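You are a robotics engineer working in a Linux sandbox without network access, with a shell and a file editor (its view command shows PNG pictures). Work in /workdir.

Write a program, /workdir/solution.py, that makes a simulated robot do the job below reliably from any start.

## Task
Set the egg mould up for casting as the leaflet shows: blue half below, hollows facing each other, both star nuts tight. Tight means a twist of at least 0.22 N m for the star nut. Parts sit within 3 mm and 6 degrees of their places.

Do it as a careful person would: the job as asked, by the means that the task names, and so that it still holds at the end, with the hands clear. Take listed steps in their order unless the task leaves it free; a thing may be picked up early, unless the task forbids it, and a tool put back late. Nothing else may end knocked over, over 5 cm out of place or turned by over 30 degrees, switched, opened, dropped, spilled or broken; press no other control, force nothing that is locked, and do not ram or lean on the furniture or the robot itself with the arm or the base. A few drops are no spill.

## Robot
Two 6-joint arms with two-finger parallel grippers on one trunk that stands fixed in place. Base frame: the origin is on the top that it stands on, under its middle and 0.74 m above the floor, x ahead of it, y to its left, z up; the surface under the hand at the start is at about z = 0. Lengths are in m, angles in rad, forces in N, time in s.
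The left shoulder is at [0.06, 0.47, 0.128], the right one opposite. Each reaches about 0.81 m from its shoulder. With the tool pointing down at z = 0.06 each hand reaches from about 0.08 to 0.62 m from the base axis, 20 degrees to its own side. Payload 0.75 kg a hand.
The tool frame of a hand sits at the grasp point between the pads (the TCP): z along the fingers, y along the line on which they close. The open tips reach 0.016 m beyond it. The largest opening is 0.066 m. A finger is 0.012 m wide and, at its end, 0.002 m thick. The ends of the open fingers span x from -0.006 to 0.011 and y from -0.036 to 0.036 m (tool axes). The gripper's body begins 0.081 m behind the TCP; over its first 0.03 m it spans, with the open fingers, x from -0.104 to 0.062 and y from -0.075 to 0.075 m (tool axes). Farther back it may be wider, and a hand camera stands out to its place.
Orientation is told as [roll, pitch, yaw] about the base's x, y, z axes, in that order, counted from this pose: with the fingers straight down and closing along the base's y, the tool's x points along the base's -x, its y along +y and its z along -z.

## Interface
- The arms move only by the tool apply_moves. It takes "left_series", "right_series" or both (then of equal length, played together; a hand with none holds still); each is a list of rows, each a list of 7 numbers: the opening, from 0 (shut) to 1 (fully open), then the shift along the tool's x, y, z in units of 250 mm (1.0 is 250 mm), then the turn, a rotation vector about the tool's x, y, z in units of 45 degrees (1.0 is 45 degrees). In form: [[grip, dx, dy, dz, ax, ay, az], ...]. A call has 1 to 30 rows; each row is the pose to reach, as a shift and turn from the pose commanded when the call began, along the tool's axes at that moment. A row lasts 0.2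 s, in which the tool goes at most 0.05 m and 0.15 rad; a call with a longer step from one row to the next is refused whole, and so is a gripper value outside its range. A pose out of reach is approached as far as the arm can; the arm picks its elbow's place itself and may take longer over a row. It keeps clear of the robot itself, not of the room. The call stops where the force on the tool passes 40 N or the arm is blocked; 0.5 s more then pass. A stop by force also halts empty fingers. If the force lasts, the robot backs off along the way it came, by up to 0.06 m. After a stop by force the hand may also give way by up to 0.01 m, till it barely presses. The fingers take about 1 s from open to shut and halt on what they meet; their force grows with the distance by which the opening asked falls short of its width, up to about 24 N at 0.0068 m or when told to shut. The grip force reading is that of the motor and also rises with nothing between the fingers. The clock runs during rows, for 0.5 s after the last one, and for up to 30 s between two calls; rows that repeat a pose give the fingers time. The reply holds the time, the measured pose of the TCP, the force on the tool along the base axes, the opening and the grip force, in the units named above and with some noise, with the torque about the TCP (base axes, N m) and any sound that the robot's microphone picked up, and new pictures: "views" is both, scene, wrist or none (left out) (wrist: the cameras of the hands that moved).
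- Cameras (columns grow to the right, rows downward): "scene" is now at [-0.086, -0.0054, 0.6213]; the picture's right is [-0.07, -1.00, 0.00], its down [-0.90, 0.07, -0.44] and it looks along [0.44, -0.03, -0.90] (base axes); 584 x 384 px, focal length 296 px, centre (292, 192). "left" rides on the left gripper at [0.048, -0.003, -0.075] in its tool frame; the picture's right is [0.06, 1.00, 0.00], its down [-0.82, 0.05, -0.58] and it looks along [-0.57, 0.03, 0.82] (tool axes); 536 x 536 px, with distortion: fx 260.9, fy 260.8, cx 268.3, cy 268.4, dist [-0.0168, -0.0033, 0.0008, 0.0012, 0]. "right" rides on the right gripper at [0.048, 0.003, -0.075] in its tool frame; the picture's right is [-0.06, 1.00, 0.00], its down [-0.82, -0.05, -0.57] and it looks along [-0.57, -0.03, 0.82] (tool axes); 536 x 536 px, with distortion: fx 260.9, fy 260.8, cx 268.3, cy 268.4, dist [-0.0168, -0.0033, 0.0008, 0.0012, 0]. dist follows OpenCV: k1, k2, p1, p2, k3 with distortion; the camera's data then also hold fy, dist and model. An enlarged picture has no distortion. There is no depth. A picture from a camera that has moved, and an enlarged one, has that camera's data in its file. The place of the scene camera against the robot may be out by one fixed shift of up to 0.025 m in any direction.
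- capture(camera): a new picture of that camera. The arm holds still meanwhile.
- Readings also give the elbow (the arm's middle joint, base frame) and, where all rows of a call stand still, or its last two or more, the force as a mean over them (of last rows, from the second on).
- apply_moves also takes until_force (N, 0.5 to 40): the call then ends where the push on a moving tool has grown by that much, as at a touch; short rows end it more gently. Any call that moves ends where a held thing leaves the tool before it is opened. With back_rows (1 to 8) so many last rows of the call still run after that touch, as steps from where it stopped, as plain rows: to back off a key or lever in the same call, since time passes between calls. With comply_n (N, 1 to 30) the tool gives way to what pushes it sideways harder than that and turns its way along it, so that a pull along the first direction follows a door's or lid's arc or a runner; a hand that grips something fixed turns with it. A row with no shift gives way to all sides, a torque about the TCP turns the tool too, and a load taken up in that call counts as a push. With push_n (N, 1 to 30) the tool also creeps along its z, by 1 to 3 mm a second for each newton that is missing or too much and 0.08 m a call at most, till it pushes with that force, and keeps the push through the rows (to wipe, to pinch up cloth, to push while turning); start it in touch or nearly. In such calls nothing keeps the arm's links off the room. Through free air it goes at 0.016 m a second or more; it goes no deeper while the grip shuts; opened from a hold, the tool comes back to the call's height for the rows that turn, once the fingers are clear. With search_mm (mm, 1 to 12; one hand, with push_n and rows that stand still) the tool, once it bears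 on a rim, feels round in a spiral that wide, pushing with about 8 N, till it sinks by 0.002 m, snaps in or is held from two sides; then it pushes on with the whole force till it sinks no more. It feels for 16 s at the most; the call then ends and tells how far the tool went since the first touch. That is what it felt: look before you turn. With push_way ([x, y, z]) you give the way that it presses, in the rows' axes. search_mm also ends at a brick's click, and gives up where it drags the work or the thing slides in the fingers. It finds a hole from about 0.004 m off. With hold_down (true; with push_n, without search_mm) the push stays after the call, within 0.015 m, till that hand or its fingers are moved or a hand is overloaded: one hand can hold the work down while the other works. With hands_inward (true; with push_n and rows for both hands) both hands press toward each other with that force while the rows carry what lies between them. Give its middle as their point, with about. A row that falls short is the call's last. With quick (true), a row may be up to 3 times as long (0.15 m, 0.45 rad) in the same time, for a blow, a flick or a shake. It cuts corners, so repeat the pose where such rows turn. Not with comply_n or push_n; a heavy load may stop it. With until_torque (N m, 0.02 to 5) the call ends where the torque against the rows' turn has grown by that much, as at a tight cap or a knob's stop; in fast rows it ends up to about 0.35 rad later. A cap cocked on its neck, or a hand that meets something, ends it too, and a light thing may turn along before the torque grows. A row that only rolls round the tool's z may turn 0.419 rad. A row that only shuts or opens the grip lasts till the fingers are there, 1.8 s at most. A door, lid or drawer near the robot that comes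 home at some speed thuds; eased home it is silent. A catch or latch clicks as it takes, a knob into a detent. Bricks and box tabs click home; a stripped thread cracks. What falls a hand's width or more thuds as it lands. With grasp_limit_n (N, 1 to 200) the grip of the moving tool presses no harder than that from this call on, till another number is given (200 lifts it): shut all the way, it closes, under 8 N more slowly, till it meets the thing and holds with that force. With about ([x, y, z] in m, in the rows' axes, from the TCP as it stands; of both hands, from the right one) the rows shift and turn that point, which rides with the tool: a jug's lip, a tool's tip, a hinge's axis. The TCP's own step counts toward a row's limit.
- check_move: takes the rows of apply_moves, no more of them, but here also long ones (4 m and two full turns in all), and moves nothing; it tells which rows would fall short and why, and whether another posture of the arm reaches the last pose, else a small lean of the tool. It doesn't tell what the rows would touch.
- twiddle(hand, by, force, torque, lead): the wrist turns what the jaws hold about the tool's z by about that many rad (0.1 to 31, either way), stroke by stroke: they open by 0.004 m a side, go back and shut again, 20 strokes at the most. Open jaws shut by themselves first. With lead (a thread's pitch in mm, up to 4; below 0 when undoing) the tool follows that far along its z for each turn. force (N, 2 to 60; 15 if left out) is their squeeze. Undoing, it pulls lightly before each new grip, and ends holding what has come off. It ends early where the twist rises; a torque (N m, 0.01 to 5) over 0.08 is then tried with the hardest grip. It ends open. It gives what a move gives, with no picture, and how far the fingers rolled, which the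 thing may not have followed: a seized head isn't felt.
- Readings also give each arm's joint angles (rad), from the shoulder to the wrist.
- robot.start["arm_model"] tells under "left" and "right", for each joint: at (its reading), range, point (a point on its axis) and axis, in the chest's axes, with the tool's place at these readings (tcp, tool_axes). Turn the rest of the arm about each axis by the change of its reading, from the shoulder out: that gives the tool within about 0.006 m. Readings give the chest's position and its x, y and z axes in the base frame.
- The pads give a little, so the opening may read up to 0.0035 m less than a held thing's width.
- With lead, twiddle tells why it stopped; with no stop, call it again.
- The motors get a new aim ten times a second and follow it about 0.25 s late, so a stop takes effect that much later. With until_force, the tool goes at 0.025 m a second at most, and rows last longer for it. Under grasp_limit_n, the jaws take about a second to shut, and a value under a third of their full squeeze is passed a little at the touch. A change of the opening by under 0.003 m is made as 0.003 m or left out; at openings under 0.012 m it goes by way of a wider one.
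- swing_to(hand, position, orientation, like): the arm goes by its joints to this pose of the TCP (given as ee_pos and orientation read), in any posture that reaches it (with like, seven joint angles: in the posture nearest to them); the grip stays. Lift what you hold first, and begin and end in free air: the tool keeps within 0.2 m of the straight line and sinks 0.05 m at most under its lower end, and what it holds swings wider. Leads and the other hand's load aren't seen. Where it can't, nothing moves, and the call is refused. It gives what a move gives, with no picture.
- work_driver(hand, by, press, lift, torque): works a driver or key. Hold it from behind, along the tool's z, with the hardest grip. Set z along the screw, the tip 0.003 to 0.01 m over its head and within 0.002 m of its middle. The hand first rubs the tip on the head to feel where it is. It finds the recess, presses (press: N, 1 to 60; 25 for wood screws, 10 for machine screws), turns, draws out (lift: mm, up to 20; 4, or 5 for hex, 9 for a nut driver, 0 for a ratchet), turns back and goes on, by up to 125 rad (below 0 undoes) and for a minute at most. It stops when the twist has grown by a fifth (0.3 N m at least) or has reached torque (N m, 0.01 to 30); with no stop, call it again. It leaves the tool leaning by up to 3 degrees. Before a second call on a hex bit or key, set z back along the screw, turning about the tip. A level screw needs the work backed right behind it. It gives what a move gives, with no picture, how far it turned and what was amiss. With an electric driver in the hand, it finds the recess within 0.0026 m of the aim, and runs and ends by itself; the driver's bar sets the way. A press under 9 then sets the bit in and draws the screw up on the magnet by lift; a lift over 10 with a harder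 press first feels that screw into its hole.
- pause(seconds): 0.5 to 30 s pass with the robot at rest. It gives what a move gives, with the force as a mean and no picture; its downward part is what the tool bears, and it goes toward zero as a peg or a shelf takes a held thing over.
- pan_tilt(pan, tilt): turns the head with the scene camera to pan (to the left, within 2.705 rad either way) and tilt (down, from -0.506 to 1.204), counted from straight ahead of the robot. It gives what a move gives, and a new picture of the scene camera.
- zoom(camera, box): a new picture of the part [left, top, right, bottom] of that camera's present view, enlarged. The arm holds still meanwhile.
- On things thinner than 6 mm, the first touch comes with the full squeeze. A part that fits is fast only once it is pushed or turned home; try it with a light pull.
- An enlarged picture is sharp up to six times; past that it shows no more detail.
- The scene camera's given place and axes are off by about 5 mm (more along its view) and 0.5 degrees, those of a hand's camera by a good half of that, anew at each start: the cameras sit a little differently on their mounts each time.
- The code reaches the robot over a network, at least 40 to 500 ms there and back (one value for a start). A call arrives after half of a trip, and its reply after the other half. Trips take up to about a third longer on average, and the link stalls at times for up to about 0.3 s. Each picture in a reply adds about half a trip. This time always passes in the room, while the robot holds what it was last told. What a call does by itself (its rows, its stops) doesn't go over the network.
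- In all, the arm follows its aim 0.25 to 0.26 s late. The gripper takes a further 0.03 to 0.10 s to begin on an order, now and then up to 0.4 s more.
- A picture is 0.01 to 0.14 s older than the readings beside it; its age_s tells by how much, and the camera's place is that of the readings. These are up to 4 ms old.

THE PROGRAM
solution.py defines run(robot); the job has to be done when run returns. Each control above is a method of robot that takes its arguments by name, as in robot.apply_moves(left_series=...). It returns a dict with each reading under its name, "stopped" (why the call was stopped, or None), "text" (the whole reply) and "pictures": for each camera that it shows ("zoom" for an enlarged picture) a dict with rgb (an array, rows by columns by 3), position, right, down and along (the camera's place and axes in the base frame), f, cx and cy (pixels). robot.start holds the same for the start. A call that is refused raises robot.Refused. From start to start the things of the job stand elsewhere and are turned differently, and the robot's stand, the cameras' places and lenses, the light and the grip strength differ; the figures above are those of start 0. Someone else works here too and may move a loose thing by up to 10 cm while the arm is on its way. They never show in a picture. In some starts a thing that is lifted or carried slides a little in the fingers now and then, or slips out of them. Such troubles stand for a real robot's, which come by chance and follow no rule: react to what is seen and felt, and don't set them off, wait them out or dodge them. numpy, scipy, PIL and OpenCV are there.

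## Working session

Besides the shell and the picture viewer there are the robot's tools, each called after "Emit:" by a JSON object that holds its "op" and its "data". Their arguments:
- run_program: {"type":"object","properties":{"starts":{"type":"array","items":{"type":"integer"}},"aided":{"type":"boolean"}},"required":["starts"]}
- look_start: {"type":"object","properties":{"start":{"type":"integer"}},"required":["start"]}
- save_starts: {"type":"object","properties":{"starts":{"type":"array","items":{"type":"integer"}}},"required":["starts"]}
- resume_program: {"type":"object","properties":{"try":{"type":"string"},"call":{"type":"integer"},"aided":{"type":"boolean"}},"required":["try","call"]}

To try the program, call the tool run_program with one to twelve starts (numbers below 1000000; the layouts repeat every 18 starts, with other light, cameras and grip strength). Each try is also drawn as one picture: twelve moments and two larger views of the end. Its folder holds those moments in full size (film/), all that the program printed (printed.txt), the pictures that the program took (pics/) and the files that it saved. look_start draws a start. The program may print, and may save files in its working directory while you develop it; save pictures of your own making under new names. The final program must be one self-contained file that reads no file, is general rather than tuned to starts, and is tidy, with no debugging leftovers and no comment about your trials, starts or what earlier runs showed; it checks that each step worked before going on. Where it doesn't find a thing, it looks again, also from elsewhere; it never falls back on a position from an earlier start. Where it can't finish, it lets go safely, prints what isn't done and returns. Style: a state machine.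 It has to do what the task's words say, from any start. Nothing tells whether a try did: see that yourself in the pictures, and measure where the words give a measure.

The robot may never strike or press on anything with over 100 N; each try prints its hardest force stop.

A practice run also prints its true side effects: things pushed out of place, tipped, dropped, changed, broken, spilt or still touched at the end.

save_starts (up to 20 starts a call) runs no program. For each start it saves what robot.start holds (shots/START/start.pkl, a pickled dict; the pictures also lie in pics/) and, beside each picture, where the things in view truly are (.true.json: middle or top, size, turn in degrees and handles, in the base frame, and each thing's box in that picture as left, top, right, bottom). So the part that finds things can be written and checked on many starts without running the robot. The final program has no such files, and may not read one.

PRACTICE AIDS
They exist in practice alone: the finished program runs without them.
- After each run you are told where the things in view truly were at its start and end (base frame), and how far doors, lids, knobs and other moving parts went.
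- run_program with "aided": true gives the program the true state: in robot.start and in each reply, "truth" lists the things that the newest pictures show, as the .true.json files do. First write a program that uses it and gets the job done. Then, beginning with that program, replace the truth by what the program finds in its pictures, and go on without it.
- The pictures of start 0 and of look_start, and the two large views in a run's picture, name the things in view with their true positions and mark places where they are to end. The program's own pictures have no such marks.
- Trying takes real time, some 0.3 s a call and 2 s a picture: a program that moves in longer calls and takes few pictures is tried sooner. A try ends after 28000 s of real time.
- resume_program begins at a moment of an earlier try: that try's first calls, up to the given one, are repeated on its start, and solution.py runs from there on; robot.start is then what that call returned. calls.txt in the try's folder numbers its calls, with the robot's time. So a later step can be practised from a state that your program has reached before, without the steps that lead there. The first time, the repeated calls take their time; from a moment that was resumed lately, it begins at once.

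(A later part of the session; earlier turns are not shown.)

Emit:
{"op": "run_program", "data": {"starts": [198,199,201,202,203,204,207,210,211,213,214,215]}}

```text
start 198: the program ran to its end; ended at 1479 s after 722 calls; force stops 0; side effects: none; picture: runs/036_start198/film.png
truly, at the start (base frame, m): lower mould half middle [0.22, 0.339, 0.011], turned -154.0 degrees; upper mould half middle [0.284, 0.201, 0.011], turned 14.0 degrees; clamp plate middle [0.43, -0.019, 0.005], turned -91.0 degrees; guide pin middle [0.281, -0.234, 0.03], turned -90.0 degrees; mould jacket middle [0.489, 0.295, 0.011], turned 0.0 degrees; spacer middle [0.171, -0.001, 0.005], turned -167.0 degrees; core pin middle [0.203, -0.063, 0.007], turned 72.0 degrees; pouring spout middle [0.183, -0.176, 0.025], turned -179.0 degrees; guide pin middle [0.335, -0.234, 0.03], turned -90.0 degrees; mould jacket middle [0.446, -0.356, 0.011], turned 90.0 degrees; spacer middle [0.091, -0.03, 0.005], turned 174.0 degrees; core pin middle [0.173, -0.281, 0.007], turned -112.0 degrees; pouring spout middle [0.371, -0.455, 0.025], turned 31.0 degrees; star nut middle [0.187, 0.117, 0.009], turned 19.0 degrees; star nut middle [0.091, -0.156, 0.009], turned -68.0 degrees; mould base middle [0.323, -0.012, 0.049], turned -90.0 degrees
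truly, at the end (base frame, m): upper mould half middle [0.319, -0.013, 0.053], turned -92.0 degrees; clamp plate middle [0.319, -0.013, 0.069], turned -92.0 degrees; mould jacket middle [0.32, -0.014, 0.052], turned -92.0 degrees; spacer middle [0.323, 0.104, 0.078], turned 126.0 degrees; core pin middle [0.317, -0.066, 0.067], turned -61.0 degrees; pouring spout middle [0.321, 0.011, 0.083], turned -136.0 degrees; mould jacket middle [0.319, -0.014, 0.031], turned 88.0 degrees; spacer middle [0.314, -0.131, 0.078], turned -173.0 degrees; core pin middle [0.321, 0.04, 0.067], turned -154.0 degrees; pouring spout middle [0.318, -0.037, 0.083], turned -16.0 degrees; star nut middle [0.322, 0.105, 0.091], turned 74.0 degrees; star nut middle [0.315, -0.131, 0.091], turned -78.0 degrees; short clock hand middle [0.273, 0.602, 0.005], turned -90.0 degrees; pin block middle [0.308, -0.302, 0.012], turned -90.0 degrees; long clock hand middle [0.371, 0.623, 0.005], turned -90.0 degrees; folded green t-shirt middle [0.203, -0.695, 0.031], turned -89.0 degrees
#72 approach: the blue half is not where it was
#722 The mould is set up.

start 199: the program ran to its end; ended at 1360 s after 628 calls; force stops 0; side effects: none; picture: runs/036_start199/film.png
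truly, at the start (base frame, m): lower mould half middle [0.109, 0.198, 0.011], turned -76.0 degrees; upper mould half middle [0.248, 0.302, 0.011], turned 80.0 degrees; clamp plate middle [0.42, -0.011, 0.005], turned -91.0 degrees; guide pin middle [0.292, -0.21, 0.03], turned -92.0 degrees; mould jacket middle [0.41, 0.342, 0.011], turned 117.0 degrees; spacer middle [0.194, -0.076, 0.005], turned -59.0 degrees; core pin middle [0.125, -0.076, 0.007], turned 168.0 degrees; pouring spout middle [0.191, -0.02, 0.025], turned 31.0 degrees; guide pin middle [0.346, -0.212, 0.03], turned -92.0 degrees; mould jacket middle [0.456, -0.268, 0.011], turned 71.0 degrees; spacer middle [0.465, 0.168, 0.005], turned -104.0 degrees; core pin middle [0.336, -0.42, 0.007], turned 55.0 degrees; pouring spout middle [0.181, -0.244, 0.025], turned -81.0 degrees; star nut middle [0.07, -0.085, 0.009], turned -56.0 degrees; star nut middle [0.174, -0.357, 0.009], turned 134.0 degrees; mould base middle [0.323, -0.012, 0.049], turned -90.0 degrees
truly, at the end (base frame, m): clamp plate middle [0.316, -0.012, 0.069], turned -90.0 degrees; mould jacket middle [0.317, -0.012, 0.052], turned 90.0 degrees; spacer middle [0.317, -0.129, 0.078], turned 6.0 degrees; core pin middle [0.316, 0.042, 0.067], turned 94.0 degrees; pouring spout middle [0.317, 0.012, 0.083], turned 2.0 degrees; mould jacket middle [0.317, -0.011, 0.031], turned 90.0 degrees; spacer middle [0.316, 0.106, 0.079], turned -129.0 degrees; core pin middle [0.316, -0.064, 0.067], turned 89.0 degrees; pouring spout middle [0.317, -0.035, 0.083], turned 159.0 degrees; star nut middle [0.316, 0.107, 0.092], turned -125.0 degrees; star nut middle [0.316, -0.129, 0.091], turned 129.0 degrees; short clock hand middle [0.273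, 0.602, 0.005], turned -90.0 degrees; long clock hand middle [0.371, 0.623, 0.005], turned -90.0 degrees; folded green t-shirt middle [0.203, -0.695, 0.031], turned -89.0 degrees; pin block middle [0.317, -0.28, 0.012], turned -92.0 degrees; folded green t-shirt middle [0.213, -0.691, 0.01], turned -91.0 degrees
#628 The mould is set up.

start 201: the program ran to its end; ended at 1475 s after 686 calls; force stops 0; side effects: none; picture: runs/036_start201/film.png
truly, at the start (base frame, m): lower mould half middle [0.304, 0.245, 0.011], turned -68.0 degrees; upper mould half middle [0.113, 0.194, 0.011], turned -3.0 degrees; clamp plate middle [0.432, 0.013, 0.005], turned -85.0 degrees; guide pin middle [0.281, -0.234, 0.03], turned -90.0 degrees; mould jacket middle [0.519, 0.351, 0.011], turned -126.0 degrees; spacer middle [0.084, -0.211, 0.005], turned 105.0 degrees; core pin middle [0.258, -0.442, 0.007], turned -134.0 degrees; pouring spout middle [0.24, -0.33, 0.025], turned -13.0 degrees; guide pin middle [0.335, -0.234, 0.03], turned -90.0 degrees; mould jacket middle [0.562, -0.286, 0.011], turned -179.0 degrees; spacer middle [0.194, -0.201, 0.005], turned -168.0 degrees; core pin middle [0.042, -0.278, 0.007], turned -57.0 degrees; pouring spout middle [0.503, -0.415, 0.025], turned -39.0 degrees; star nut middle [0.343, 0.418, 0.009], turned 138.0 degrees; star nut middle [0.138, -0.155, 0.009], turned -100.0 degrees; pin block middle [0.308, -0.302, 0.012], turned -90.0 degrees
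truly, at the end (base frame, m): upper mould half middle [0.32, -0.012, 0.053], turned -91.0 degrees; clamp plate middle [0.321, -0.011, 0.069], turned -90.0 degrees; mould jacket middle [0.321, -0.012, 0.052], turned 89.0 degrees; spacer middle [0.319, -0.131, 0.078], turned 160.0 degrees; core pin middle [0.32, -0.064, 0.067], turned 62.0 degrees; pouring spout middle [0.321, -0.036, 0.083], turned -104.0 degrees; mould jacket middle [0.321, -0.012, 0.031], turned -91.0 degrees; spacer middle [0.321, 0.105, 0.078], turned -67.0 degrees; core pin middle [0.321, 0.041, 0.067], turned 131.0 degrees; pouring spout middle [0.321, 0.013, 0.083], turned 126.0 degrees; star nut middle [0.321, 0.106, 0.091], turned -148.0 degrees; star nut middle [0.319, -0.13, 0.091], turned -163.0 degrees; short clock hand middle [0.273, 0.602, 0.005], turned -90.0 degrees; pin block middle [0.308, -0.302, 0.012], turned -90.0 degrees; long clock hand middle [0.371, 0.623, 0.005], turned -90.0 degrees; folded green t-shirt middle [0.203, -0.695, 0.031], turned -89.0 degrees
#686 The mould is set up.

start 202: the program ran to its end; ended at 1532 s after 680 calls; force stops 0; side effects: none; picture: runs/036_start202/film.png
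truly, at the start (base frame, m): lower mould half middle [0.514, 0.337, 0.011], turned 101.0 degrees; upper mould half middle [0.324, 0.356, 0.011], turned -100.0 degrees; clamp plate middle [0.453, -0.105, 0.005], turned 74.0 degrees; guide pin middle [0.281, -0.234, 0.03], turned -90.0 degrees; mould jacket middle [0.427, 0.338, 0.011], turned -93.0 degrees; spacer middle [0.142, -0.023, 0.005], turned -104.0 degrees; core pin middle [0.31, -0.185, 0.007], turned 86.0 degrees; pouring spout middle [0.299, -0.458, 0.025], turned -123.0 degrees; guide pin middle [0.335, -0.234, 0.03], turned -90.0 degrees; mould jacket middle [0.539, -0.398, 0.011], turned -111.0 degrees; spacer middle [0.212, -0.107, 0.005], turned -169.0 degrees; core pin middle [0.219, -0.222, 0.007], turned 11.0 degrees; pouring spout middle [0.143, -0.331, 0.025], turned 92.0 degrees; star nut middle [0.128, 0.225, 0.009], turned 50.0 degrees; star nut middle [0.158, -0.155, 0.009], turned 67.0 degrees; mould base middle [0.323, -0.012, 0.049], turned -90.0 degrees
truly, at the end (base frame, m): upper mould half middle [0.319, -0.014, 0.053], turned 88.0 degrees; clamp plate middle [0.319, -0.014, 0.069], turned 88.0 degrees; mould jacket middle [0.319, -0.014, 0.052], turned -92.0 degrees; spacer middle [0.323, 0.104, 0.078], turned -159.0 degrees; core pin middle [0.318, -0.067, 0.067], turned 99.0 degrees; pouring spout middle [0.32, 0.011, 0.083], turned 175.0 degrees; mould jacket middle [0.319, -0.013, 0.031], turned -92.0 degrees; spacer middle [0.315, -0.13, 0.078], turned -52.0 degrees; core pin middle [0.321, 0.039, 0.067], turned 54.0 degrees; pouring spout middle [0.319, -0.037, 0.083], turned -90.0 degrees; star nut middle [0.322, 0.105, 0.091], turned -69.0 degrees; star nut middle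 [0.315, -0.131, 0.091], turned -149.0 degrees; short clock hand middle [0.273, 0.602, 0.005], turned -90.0 degrees; pin block middle [0.308, -0.302, 0.012], turned -90.0 degrees; long clock hand middle [0.371, 0.623, 0.005], turned -90.0 degrees; folded green t-shirt middle [0.203, -0.695, 0.031], turned -89.0 degrees
#680 The mould is set up.

start 203: the program ran to its end; ended at 1874 s after 817 calls; force stops 0; side effects: none; picture: runs/036_start203/film.png
truly, at the start (base frame, m): lower mould half middle [0.155, 0.317, 0.011], turned -5.0 degrees; upper mould half middle [0.298, 0.266, 0.011], turned -94.0 degrees; clamp plate middle [0.473, -0.015, 0.005], turned -86.0 degrees; guide pin middle [0.289, -0.23, 0.03], turned -81.0 degrees; mould jacket middle [0.483, 0.28, 0.011], turned -18.0 degrees; spacer middle [0.088, 0.155, 0.005], turned 115.0 degrees; core pin middle [0.14, -0.058, 0.007], turned -21.0 degrees; pouring spout middle [0.222, -0.182, 0.025], turned -31.0 degrees; guide pin middle [0.343, -0.222, 0.03], turned -81.0 degrees; mould jacket middle [0.465, -0.293, 0.011], turned -102.0 degrees; spacer middle [0.095, -0.156, 0.005], turned 69.0 degrees; core pin middle [0.223, -0.415, 0.007], turned -56.0 degrees; pouring spout middle [0.223, -0.071, 0.025], turned -115.0 degrees; star nut middle [0.172, 0.245, 0.009], turned -105.0 degrees; star nut middle [0.205, 0.093, 0.009], turned 50.0 degrees; mould base middle [0.323, -0.012, 0.049], turned -90.0 degrees
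truly, at the end (base frame, m): upper mould half middle [0.32, -0.011, 0.053], turned -90.0 degrees; clamp plate middle [0.32, -0.011, 0.069], turned -91.0 degrees; mould jacket middle [0.32, -0.012, 0.052], turned -90.0 degrees; spacer middle [0.321, 0.106, 0.078], turned 78.0 degrees; core pin middle [0.32, 0.042, 0.067], turned 68.0 degrees; pouring spout middle [0.32, 0.013, 0.083], turned -93.0 degrees; mould jacket middle [0.32, -0.011, 0.031], turned -90.0 degrees; spacer middle [0.32, -0.129, 0.078], turned 126.0 degrees; core pin middle [0.319, -0.064, 0.067], turned 115.0 degrees; pouring spout middle [0.32, -0.035, 0.083], turned -103.0 degrees; star nut middle [0.32, -0.13, 0.091], turned 65.0 degrees; star nut middle [0.32, 0.106, 0.091], turned 65.0 degrees; short clock hand middle [0.273, 0.602, 0.005], turned -90.0 degrees; long clock hand middle [0.371, 0.623, 0.005], turned -90.0 degrees; pin block middle [0.326, -0.293, 0.012], turned -81.0 degrees; folded green t-shirt middle [0.203, -0.695, 0.031], turned -89.0 degrees
#366 carry_over: the left arm was stopped: stopped in row 5 (left hand): the held thing left the tool; the commanded pose is now the measured one
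#408 approach: the star nut is not where it was
#424 approach: the star nut is not where it was
#440 descend: a move is out of the left arm's reach
#817 The mould is set up.

start 204: the program ran to its end; ended at 1608 s after 685 calls; force stops 0; side effects: none; picture: runs/036_start204/film.png
truly, at the start (base frame, m): lower mould half middle [0.101, 0.213, 0.011], turned 18.0 degrees; upper mould half middle [0.257, 0.272, 0.011], turned -80.0 degrees; clamp plate middle [0.383, 0.0, 0.005], turned -87.0 degrees; guide pin middle [0.231, -0.234, 0.03], turned -90.0 degrees; mould jacket middle [0.381, 0.286, 0.011], turned 104.0 degrees; spacer middle [0.147, -0.195, 0.005], turned -126.0 degrees; core pin middle [0.435, -0.232, 0.007], turned 142.0 degrees; pouring spout middle [0.099, -0.336, 0.025], turned 120.0 degrees; guide pin middle [0.285, -0.234, 0.03], turned -90.0 degrees; mould jacket middle [0.463, -0.373, 0.011], turned 46.0 degrees; spacer middle [0.015, -0.107, 0.005], turned -54.0 degrees; core pin middle [0.378, -0.169, 0.007], turned -111.0 degrees; pouring spout middle [0.317, -0.483, 0.025], turned 175.0 degrees; star nut middle [0.087, -0.004, 0.009], turned 66.0 degrees; star nut middle [0.178, 0.101, 0.009], turned -107.0 degrees; long clock hand middle [0.321, 0.623, 0.005], turned -90.0 degrees
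truly, at the end (base frame, m): clamp plate middle [0.265, -0.01, 0.069], turned -90.0 degrees; mould jacket middle [0.265, -0.011, 0.052], turned -89.0 degrees; spacer middle [0.266, -0.128, 0.078], turned -53.0 degrees; core pin middle [0.264, 0.043, 0.067], turned 92.0 degrees; pouring spout middle [0.265, 0.014, 0.083], turned 0.0 degrees; mould jacket middle [0.265, -0.011, 0.031], turned 90.0 degrees; core pin middle [0.265, -0.063, 0.067], turned 35.0 degrees; pouring spout middle [0.265, -0.034, 0.083], turned 160.0 degrees; star nut middle [0.266, -0.129, 0.091], turned -123.0 degrees; star nut middle [0.264, 0.107, 0.091], turned -153.0 degrees; short clock hand middle [0.223, 0.602, 0.005], turned -90.0 degrees; long clock hand middle [0.321, 0.623, 0.005], turned -90.0 degrees; pin block middle [0.258, -0.302, 0.012], turned -90.0 degrees; folded green t-shirt middle [0.153, -0.695, 0.031], turned -89.0 degrees; flower tile middle [0.278, 0.693, 0.007], turned -78.0 degrees; folded green t-shirt middle [0.163, -0.691, 0.01], turned -91.0 degrees
#685 The mould is set up.

start 207: the program ran to its end; ended at 1323 s after 605 calls; force stops 0; side effects: none; picture: runs/036_start207/film.png
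truly, at the start (base frame, m): lower mould half middle [0.115, 0.113, 0.011], turned -100.0 degrees; upper mould half middle [0.306, 0.202, 0.011], turned -12.0 degrees; clamp plate middle [0.377, -0.012, 0.005], turned -90.0 degrees; guide pin middle [0.256, -0.257, 0.03], turned -89.0 degrees; mould jacket middle [0.455, 0.357, 0.011], turned 35.0 degrees; spacer middle [0.168, -0.014, 0.005], turned -144.0 degrees; core pin middle [0.229, -0.352, 0.021], turned 86.0 degrees; pouring spout middle [0.148, -0.349, 0.025], turned 38.0 degrees; guide pin middle [0.31, -0.256, 0.03], turned -89.0 degrees; mould jacket middle [0.449, -0.34, 0.011], turned -89.0 degrees; spacer middle [0.328, -0.192, 0.005], turned -106.0 degrees; core pin middle [0.126, -0.098, 0.007], turned 34.0 degrees; pouring spout middle [0.177, -0.189, 0.025], turned 1.0 degrees; star nut middle [0.129, 0.286, 0.009], turned -109.0 degrees; star nut middle [0.083, -0.209, 0.009], turned 10.0 degrees; long clock hand middle [0.321, 0.623, 0.005], turned -90.0 degrees
truly, at the end (base frame, m): upper mould half middle [0.267, -0.006, 0.053], turned -88.0 degrees; clamp plate middle [0.267, -0.005, 0.069], turned -88.0 degrees; mould jacket middle [0.268, -0.007, 0.052], turned -88.0 degrees; spacer middle [0.262, 0.111, 0.078], turned 172.0 degrees; core pin middle [0.268, -0.058, 0.067], turned 63.0 degrees; pouring spout middle [0.266, 0.019, 0.083], turned -50.0 degrees; mould jacket middle [0.267, -0.005, 0.031], turned -88.0 degrees; spacer middle [0.271, -0.123, 0.079], turned -62.0 degrees; core pin middle [0.264, 0.047, 0.067], turned 97.0 degrees; pouring spout middle [0.267, -0.029, 0.083], turned -57.0 degrees; star nut middle [0.262, 0.112, 0.091], turned -116.0 degrees; star nut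 middle [0.271, -0.124, 0.092], turned 178.0 degrees; short clock hand middle [0.223, 0.602, 0.005], turned -90.0 degrees; pin block middle [0.285, -0.324, 0.012], turned -89.0 degrees; long clock hand middle [0.321, 0.623, 0.005], turned -90.0 degrees; folded green t-shirt middle [0.153, -0.695, 0.031], turned -89.0 degrees
#200 approach: the clamp plate is not where it was
#605 The mould is set up.

start 210: the program ran to its end; ended at 1941 s after 793 calls; force stops 0; side effects: none; picture: runs/036_start210/film.png
truly, at the start (base frame, m): lower mould half middle [0.091, 0.14, 0.011], turned -96.0 degrees; upper mould half middle [0.307, 0.224, 0.011], turned -101.0 degrees; clamp plate middle [0.444, -0.19, 0.005], turned -88.0 degrees; guide pin middle [0.287, -0.337, 0.03], turned -91.0 degrees; mould jacket middle [0.462, 0.258, 0.011], turned -173.0 degrees; spacer middle [0.114, -0.083, 0.005], turned 41.0 degrees; core pin middle [0.071, -0.344, 0.007], turned -99.0 degrees; pouring spout middle [0.188, -0.22, 0.025], turned 175.0 degrees; guide pin middle [0.341, -0.338, 0.03], turned -91.0 degrees; mould jacket middle [0.499, -0.487, 0.011], turned -126.0 degrees; spacer middle [0.172, -0.031, 0.005], turned -53.0 degrees; core pin middle [0.211, -0.317, 0.007], turned -39.0 degrees; pouring spout middle [0.478, -0.257, 0.025], turned 87.0 degrees; star nut middle [0.56, 0.135, 0.009], turned 31.0 degrees; star nut middle [0.191, 0.046, 0.009], turned 88.0 degrees; pin block middle [0.313, -0.406, 0.012], turned -91.0 degrees
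truly, at the end (base frame, m): upper mould half middle [0.32, -0.106, 0.053], turned 93.0 degrees; clamp plate middle [0.32, -0.106, 0.069], turned -87.0 degrees; mould jacket middle [0.321, -0.107, 0.052], turned 93.0 degrees; spacer middle [0.326, -0.224, 0.078], turned -47.0 degrees; core pin middle [0.318, -0.053, 0.067], turned 52.0 degrees; pouring spout middle [0.319, -0.082, 0.083], turned 29.0 degrees; mould jacket middle [0.32, -0.108, 0.031], turned -87.0 degrees; spacer middle [0.314, 0.011, 0.078], turned 45.0 degrees; core pin middle [0.323, -0.159, 0.067], turned 43.0 degrees; pouring spout middle [0.322, -0.13, 0.083], turned -106.0 degrees; star nut middle [0.325, -0.225, 0.091], turned 35.0 degrees; star nut middle [0.313, 0.011, 0.091], turned -42.0 degrees; short clock hand middle [0.273, 0.502, 0.005], turned -90.0 degrees; pin block middle [0.313, -0.406, 0.012], turned -91.0 degrees; hen hour tile middle [0.263, 0.593, 0.007], turned -83.0 degrees; long clock hand middle [0.371, 0.523, 0.005], turned -90.0 degrees
#793 The mould is set up.

start 211: the program ran to its end; ended at 1486 s after 625 calls; force stops 0; side effects: none; picture: runs/036_start211/film.png
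truly, at the start (base frame, m): lower mould half middle [0.086, 0.178, 0.011], turned -157.0 degrees; upper mould half middle [0.293, 0.297, 0.011], turned -97.0 degrees; clamp plate middle [0.385, 0.008, 0.005], turned -93.0 degrees; guide pin middle [0.217, -0.209, 0.03], turned -88.0 degrees; mould jacket middle [0.387, 0.339, 0.011], turned -93.0 degrees; spacer middle [0.143, -0.139, 0.005], turned -162.0 degrees; core pin middle [0.028, -0.105, 0.007], turned 106.0 degrees; pouring spout middle [0.419, -0.446, 0.025], turned -176.0 degrees; guide pin middle [0.271, -0.206, 0.03], turned -88.0 degrees; mould jacket middle [0.447, -0.314, 0.011], turned -137.0 degrees; spacer middle [0.139, 0.018, 0.005], turned -157.0 degrees; core pin middle [0.439, -0.018, 0.007], turned 7.0 degrees; pouring spout middle [0.402, -0.174, 0.025], turned -164.0 degrees; star nut middle [0.177, 0.332, 0.009], turned -49.0 degrees; star nut middle [0.176, -0.051, 0.009], turned -162.0 degrees; pin block middle [0.247, -0.275, 0.012], turned -88.0 degrees
truly, at the end (base frame, m): clamp plate middle [0.272, -0.013, 0.069], turned -90.0 degrees; mould jacket middle [0.273, -0.014, 0.052], turned -90.0 degrees; spacer middle [0.271, -0.13, 0.078], turned -111.0 degrees; core pin middle [0.272, 0.04, 0.067], turned 105.0 degrees; pouring spout middle [0.272, -0.037, 0.083], turned 153.0 degrees; mould jacket middle [0.273, -0.013, 0.031], turned -90.0 degrees; spacer middle [0.272, 0.105, 0.078], turned -158.0 degrees; core pin middle [0.272, -0.066, 0.067], turned 60.0 degrees; pouring spout middle [0.272, 0.011, 0.083], turned 90.0 degrees; star nut middle [0.272, 0.105, 0.091], turned 166.0 degrees; star nut middle [0.271, -0.131, 0.091], turned 9.0 degrees; short clock hand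 middle [0.223, 0.602, 0.005], turned -90.0 degrees; long clock hand middle [0.321, 0.623, 0.005], turned -90.0 degrees; pin block middle [0.247, -0.276, 0.012], turned -88.0 degrees; folded green t-shirt middle [0.153, -0.695, 0.031], turned -89.0 degrees; flower tile middle [0.278, 0.693, 0.007], turned -78.0 degrees
#625 The mould is set up.

start 213: the program ran to its end; ended at 1566 s after 687 calls; force stops 0; side effects: none; picture: runs/036_start213/film.png
truly, at the start (base frame, m): lower mould half middle [0.12, 0.209, 0.011], turned 78.0 degrees; upper mould half middle [0.36, 0.151, 0.011], turned -120.0 degrees; clamp plate middle [0.466, -0.089, 0.005], turned 92.0 degrees; guide pin middle [0.274, -0.328, 0.03], turned -88.0 degrees; mould jacket middle [0.5, 0.239, 0.011], turned -73.0 degrees; spacer middle [0.164, -0.018, 0.005], turned -139.0 degrees; core pin middle [0.465, -0.358, 0.007], turned 150.0 degrees; pouring spout middle [0.181, -0.187, 0.025], turned 87.0 degrees; guide pin middle [0.328, -0.327, 0.03], turned -88.0 degrees; mould jacket middle [0.477, -0.505, 0.011], turned 55.0 degrees; spacer middle [0.189, -0.303, 0.005], turned 120.0 degrees; core pin middle [0.405, -0.179, 0.007], turned 41.0 degrees; pouring spout middle [0.204, -0.45, 0.025], turned 95.0 degrees; star nut middle [0.092, -0.085, 0.009], turned 154.0 degrees; star nut middle [0.055, -0.328, 0.009], turned 161.0 degrees; long clock hand middle [0.371, 0.523, 0.005], turned -90.0 degrees
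truly, at the end (base frame, m): upper mould half middle [0.321, -0.112, 0.053], turned -91.0 degrees; clamp plate middle [0.321, -0.112, 0.069], turned 89.0 degrees; mould jacket middle [0.321, -0.113, 0.052], turned -91.0 degrees; spacer middle [0.322, 0.005, 0.078], turned -21.0 degrees; core pin middle [0.322, -0.06, 0.067], turned 121.0 degrees; pouring spout middle [0.322, -0.088, 0.083], turned -20.0 degrees; mould jacket middle [0.321, -0.112, 0.031], turned 89.0 degrees; spacer middle [0.318, -0.23, 0.078], turned 59.0 degrees; core pin middle [0.32, -0.165, 0.067], turned 67.0 degrees; pouring spout middle [0.321, -0.136, 0.083], turned -115.0 degrees; star nut middle [0.322, 0.005, 0.091], turned -41.0 degrees; star nut middle [0.318, -0.231, 0.091], turned -27.0 degrees; short clock hand middle [0.273, 0.502, 0.005], turned -90.0 degrees; pin block middle [0.303, -0.396, 0.012], turned -88.0 degrees; hen hour tile middle [0.263, 0.593, 0.007], turned -83.0 degrees; long clock hand middle [0.371, 0.523, 0.005], turned -90.0 degrees
#687 The mould is set up.

start 214: the program ran to its end; ended at 1961 s after 751 calls; force stops 0; side effects: none; picture: runs/036_start214/film.png
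truly, at the start (base frame, m): lower mould half middle [0.114, 0.105, 0.011], turned 176.0 degrees; upper mould half middle [0.38, 0.206, 0.011], turned -78.0 degrees; clamp plate middle [0.441, -0.092, 0.005], turned 99.0 degrees; guide pin middle [0.281, -0.334, 0.03], turned -90.0 degrees; mould jacket middle [0.476, 0.238, 0.011], turned -93.0 degrees; spacer middle [0.238, 0.192, 0.005], turned 167.0 degrees; core pin middle [0.114, -0.357, 0.007], turned 70.0 degrees; pouring spout middle [0.435, -0.34, 0.025], turned 35.0 degrees; guide pin middle [0.335, -0.334, 0.03], turned -90.0 degrees; mould jacket middle [0.525, -0.429, 0.011], turned -2.0 degrees; spacer middle [0.139, -0.004, 0.005], turned -163.0 degrees; core pin middle [0.384, -0.48, 0.007], turned 26.0 degrees; pouring spout middle [0.226, -0.543, 0.025], turned 139.0 degrees; star nut middle [0.067, -0.125, 0.009], turned -95.0 degrees; star nut middle [0.191, -0.301, 0.009], turned 1.0 degrees; long clock hand middle [0.371, 0.523, 0.005], turned -90.0 degrees
truly, at the end (base frame, m): clamp plate middle [0.318, -0.112, 0.069], turned -91.0 degrees; mould jacket middle [0.32, -0.112, 0.052], turned -91.0 degrees; spacer middle [0.321, 0.005, 0.079], turned -75.0 degrees; core pin middle [0.32, -0.059, 0.067], turned 119.0 degrees; pouring spout middle [0.318, -0.136, 0.083], turned -161.0 degrees; mould jacket middle [0.32, -0.11, 0.031], turned 89.0 degrees; spacer middle [0.316, -0.23, 0.078], turned -115.0 degrees; core pin middle [0.318, -0.165, 0.067], turned 44.0 degrees; pouring spout middle [0.319, -0.088, 0.083], turned -32.0 degrees; star nut middle [0.317, -0.23, 0.091], turned 45.0 degrees; star nut middle [0.32, 0.006, 0.092], turned 51.0 degrees; short clock hand middle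 [0.273, 0.502, 0.005], turned -90.0 degrees; pin block middle [0.308, -0.402, 0.012], turned -90.0 degrees; long clock hand middle [0.371, 0.523, 0.005], turned -90.0 degrees; hen hour tile middle [0.263, 0.593, 0.007], turned -83.0 degrees; flower tile middle [0.328, 0.593, 0.007], turned -78.0 degrees
#137 approach: the pink half is not where it was
#751 The mould is set up.

start 215: the program ran to its end; ended at 1611 s after 646 calls; force stops 0; side effects: none; picture: runs/036_start215/film.png
truly, at the start (base frame, m): lower mould half middle [0.212, 0.276, 0.011], turned -25.0 degrees; upper mould half middle [0.363, 0.376, 0.011], turned 85.0 degrees; clamp plate middle [0.432, 0.068, 0.005], turned -86.0 degrees; guide pin middle [0.281, -0.234, 0.03], turned -90.0 degrees; mould jacket middle [0.522, 0.344, 0.011], turned 26.0 degrees; spacer middle [0.166, -0.208, 0.005], turned 3.0 degrees; core pin middle [0.45, -0.101, 0.007], turned 65.0 degrees; pouring spout middle [0.346, -0.477, 0.025], turned 122.0 degrees; guide pin middle [0.335, -0.234, 0.03], turned -90.0 degrees; mould jacket middle [0.479, -0.39, 0.011], turned -41.0 degrees; spacer middle [0.206, -0.304, 0.005], turned 101.0 degrees; core pin middle [0.415, -0.195, 0.007], turned 23.0 degrees; pouring spout middle [0.179, -0.136, 0.025], turned 36.0 degrees; star nut middle [0.207, -0.05, 0.009], turned -55.0 degrees; star nut middle [0.131, 0.103, 0.009], turned 166.0 degrees; mould base middle [0.323, -0.012, 0.049], turned -90.0 degrees
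truly, at the end (base frame, m): clamp plate middle [0.319, -0.01, 0.069], turned -89.0 degrees; mould jacket middle [0.32, -0.011, 0.052], turned -89.0 degrees; spacer middle [0.321, -0.129, 0.078], turned -100.0 degrees; core pin middle [0.32, -0.063, 0.067], turned 83.0 degrees; pouring spout middle [0.319, -0.034, 0.083], turned 48.0 degrees; mould jacket middle [0.319, -0.01, 0.031], turned 91.0 degrees; spacer middle [0.316, 0.107, 0.078], turned 68.0 degrees; core pin middle [0.318, 0.043, 0.067], turned -154.0 degrees; pouring spout middle [0.318, 0.014, 0.083], turned -39.0 degrees; star nut middle [0.321, -0.129, 0.091], turned 45.0 degrees; star nut middle [0.316, 0.107, 0.091], turned 58.0 degrees; short clock hand middle [0.273, 0.602, 0.005], turned -90.0 degrees; pin block middle [0.308, -0.302, 0.012], turned -90.0 degrees; long clock hand middle [0.371, 0.623, 0.005], turned -90.0 degrees; folded green t-shirt middle [0.203, -0.695, 0.031], turned -89.0 degrees; folded green t-shirt middle [0.213, -0.691, 0.01], turned -91.0 degrees
#646 The mould is set up.
```

```bash
cd /workdir && cat dev/mk.sh && ls src && wc -l src/* && dev/mk.sh && grep -n -i -E "LOG|open\(|pickle|imwrite|truth|savez|start [0-9]" solution.py | head -30; wc -l solution.py; python3 -m py_compile solution.py && echo ok
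```

```text
#!/bin/bash
cd /workdir; cat src/*.py "$@" > solution.py; python3 -m py_compile solution.py && wc -l solution.py
a_head.py
b_shapes.py
c_fit.py
d_kin.py
e_parts.py
f_belief.py
g_arm.py
h_bench.py
i_plan.py
j_job.py
    79 src/a_head.py
   166 src/b_shapes.py
   194 src/c_fit.py
    61 src/d_kin.py
   123 src/e_parts.py
   141 src/f_belief.py
   205 src/g_arm.py
   423 src/h_bench.py
   195 src/i_plan.py
   517 src/j_job.py
  2104 total
2104 solution.py
353:        field, step = self.view.field(int(2 ** np.clip(np.round(np.log2(blur * np.median(self.scale))), 0, 5)))
547:    colour: brightness, red over blue and green over both, as logarithms against the table, and their tolerances.
1008:        light = np.log(eye.view.smooth + 6)
2104 solution.py
ok
```

```bash
cd /workdir && ls; ls tries 2>/dev/null | tail -20; cat dev/log.py | head -80
```

```text
__pycache__
dev
pics
runs
shots
solution.py
src
start0
tmp


# ======== dev logging
import time as _time
_L=open('log.txt','w'); _S={'n':0,'clock':0,'truth':None,'img':None,'eye':None,'calls':0}
np.set_printoptions(precision=1,suppress=True,linewidth=200,floatmode='fixed')
def LOG(*a): print(*a,file=_L,flush=True)
def _d(d): return f'{d[:3]*1e3}{np.degrees(d[3:])}'
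def _flush():
    if _S['img'] is not None: cv2.imwrite(f"v{_S['n']:03d}.jpg",_S['img'][...,::-1],[1,88])
    _S['img']=None
def _draw(eye,thing,fit,ok):
    if _S['eye'] is not eye:
        _flush(); _S['eye']=eye; _S['n']+=1; _S['sc']=2 if eye.arm else 1
        _S['img']=cv2.resize(eye.view.rgb,None,fx=_S['sc'],fy=_S['sc'],interpolation=cv2.INTER_CUBIC)
    if _S['img'] is None: return
    p=carry(fit.pose,fit.outline(fit.pose)[0])
    for u in eye.view.project(p[p[:,2]>0.01]):
        u=(u+0.5)*_S['sc']-0.5
        if abs(u).max()<5000: cv2.circle(_S['img'],(int(u[0]*16),int(u[1]*16)),20,((255,255,0) if thing.arm else (0,255,0)) if ok else (255,0,0),-1,cv2.LINE_AA,4)
_fit=Bench.fit
def _f(s,eye,t,*a,**k):
    f=_fit(s,eye,t,*a,**k); _S['fits'].append(f); return f
Bench.fit=_f; _S['fits']=[]; _S['all']=[]; _S['caps']=0
_acc=Bench.accept
def _ac(s,eye,t,f,*a,**k):
    _S['fit']=f; _acc(s,eye,t,f,*a,**k)
    if eye.arm: _S['all'].append((_S['caps'],t.kind.name,bool(t.arm),bool(t.seat),f.pose,f.support,f.count,eye.arm.mount,eye.arm.opening))
Bench.accept=_ac
_obs=Bench.observe
def _o(s,eye,t,*a,**k):
    _S['fits']=[]; _S['fit']=None; r=_obs(s,eye,t,*a,**k); f=_S['fit'] or _S['fits'][0]
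    if f is not _S['fits'][0]: LOG(f"    JUMP from s{_S['fits'][0].support:.2f}")
    _draw(eye,t,f,r); d=gap(f.pose,f.guess)
    R=eye.place()[:3,:3] if not t.arm else t.arm.mount[:3,:3]
    if f.count>=20 or t.arm: LOG(f"    v{_S['n']} {'held ' if t.arm else ''}{t.kind.name} {'ok' if r else 'NO'} s{f.support:.2f} n{f.count} u{f.surprise:.1f} {_d(axes(R)@d)}")
    return r
Bench.observe=_o
_anc=Bench.anchor
def _a(s,eye,things):
    g=eye.sight(things[0])[0]; r=_anc(s,eye,things); d=gap(eye.sight(things[0])[0],g)
    if not r or norm(d[:3])>2e-3: LOG('    anchor',r,len(things),_d(d))
    if not r: _S['eye']=eye; _flush(); _S['n']+=1; _S['sc']=2; _S['img']=cv2.resize(eye.view.rgb,None,fx=2,fy=2)
    return r
Bench.anchor=_a
def _brief(r,h):
    return {a.replace(h,''):b for a,b in r.items() if b is not None and not a.startswith(({'left':'right','right':'left'}[h],'chest','head','text','truth','pictures','clock')) and not any(w in a for w in ('joint','elbow','mean','grip_f','orient','ee_pos'))}
class _R:
    def __init__(s,r): s._r=r; s.start=r.start; s.Refused=r.Refused
    def __getattr__(s,n):
        f=getattr(s._r,n)
        def g(**k):
            r=f(**k); _S['calls']+=1; _S['clock']=r.get('clock',_S['clock'])
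            if n=='capture' and k['camera']!='scene': _S['caps']+=1
            if r.get('truth'): _S['truth']=r['truth']
            if r.get('stopped'): LOG('    STOPPED',n,r['stopped'])
            if r.get('sound'): LOG('    SOUND',r['sound'])
            if n=='check_move' and any('short' in a for a in r): LOG('    CHECK',len(list(k.values())[0]),[b for a,b in r.items() if 'short' in a])
            if 'push_n' in k or 'until_torque' in k or 'until_force' in k: LOG('    PUSH',{a:b for a,b in k.items() if 'series' not in a and a!='push_way'},_brief(r,'left' if 'left_series' in k else 'right'))
            if n=='twiddle': LOG('    twiddle',k,_brief(r,k['hand']))
            return r
        return g
def _wrap(name):
    f=getattr(Job,name)
    def g(s,*a,**k):
        LOG(f"{name} #{_S['calls']} t{_S['clock']:.0f}", *( [s.stance.arm.hand,s.thing.kind.name,'seat' if s.seat else 'relay',f"lean {np.degrees(np.arccos(-s.stance.tool[2,2])):.0f}",s.thing.middle()*1e3] if name=='approach' else []))
        try: return f(s,*a,**k)
        except Exception as e: LOG('  EXC',repr(e)); raise
        finally: _flush()
    g.__name__=name; setattr(Job,name,g)
for _n in 'survey approach descend grasp carry_over put_down sight align insert start_nut screw back_off release withdraw finish recover search leave reroute report inspect push_home check_level'.split():
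    if hasattr(Job,_n): _wrap(_n)
_line=Arm.line
def _l(s,T,*a,**k):
    d0=gap(T,s.tool()); _line(s,T,*a,**k); LOG(f"      line {_d(d0)} left {_d(gap(T,s.tool()))}"+(' press' if k.get('press') else ''))
Arm.line=_l
_fing=Arm.fingers
def _g(s,w,*a,**k):
    T=s.read; r=_fing(s,w,*a,**k); LOG(f"      fingers {w*1e3:.0f} -> {s.opening*1e3:.1f} moved {_d(gap(s.read,T))}"); return r
Arm.fingers=_g
```

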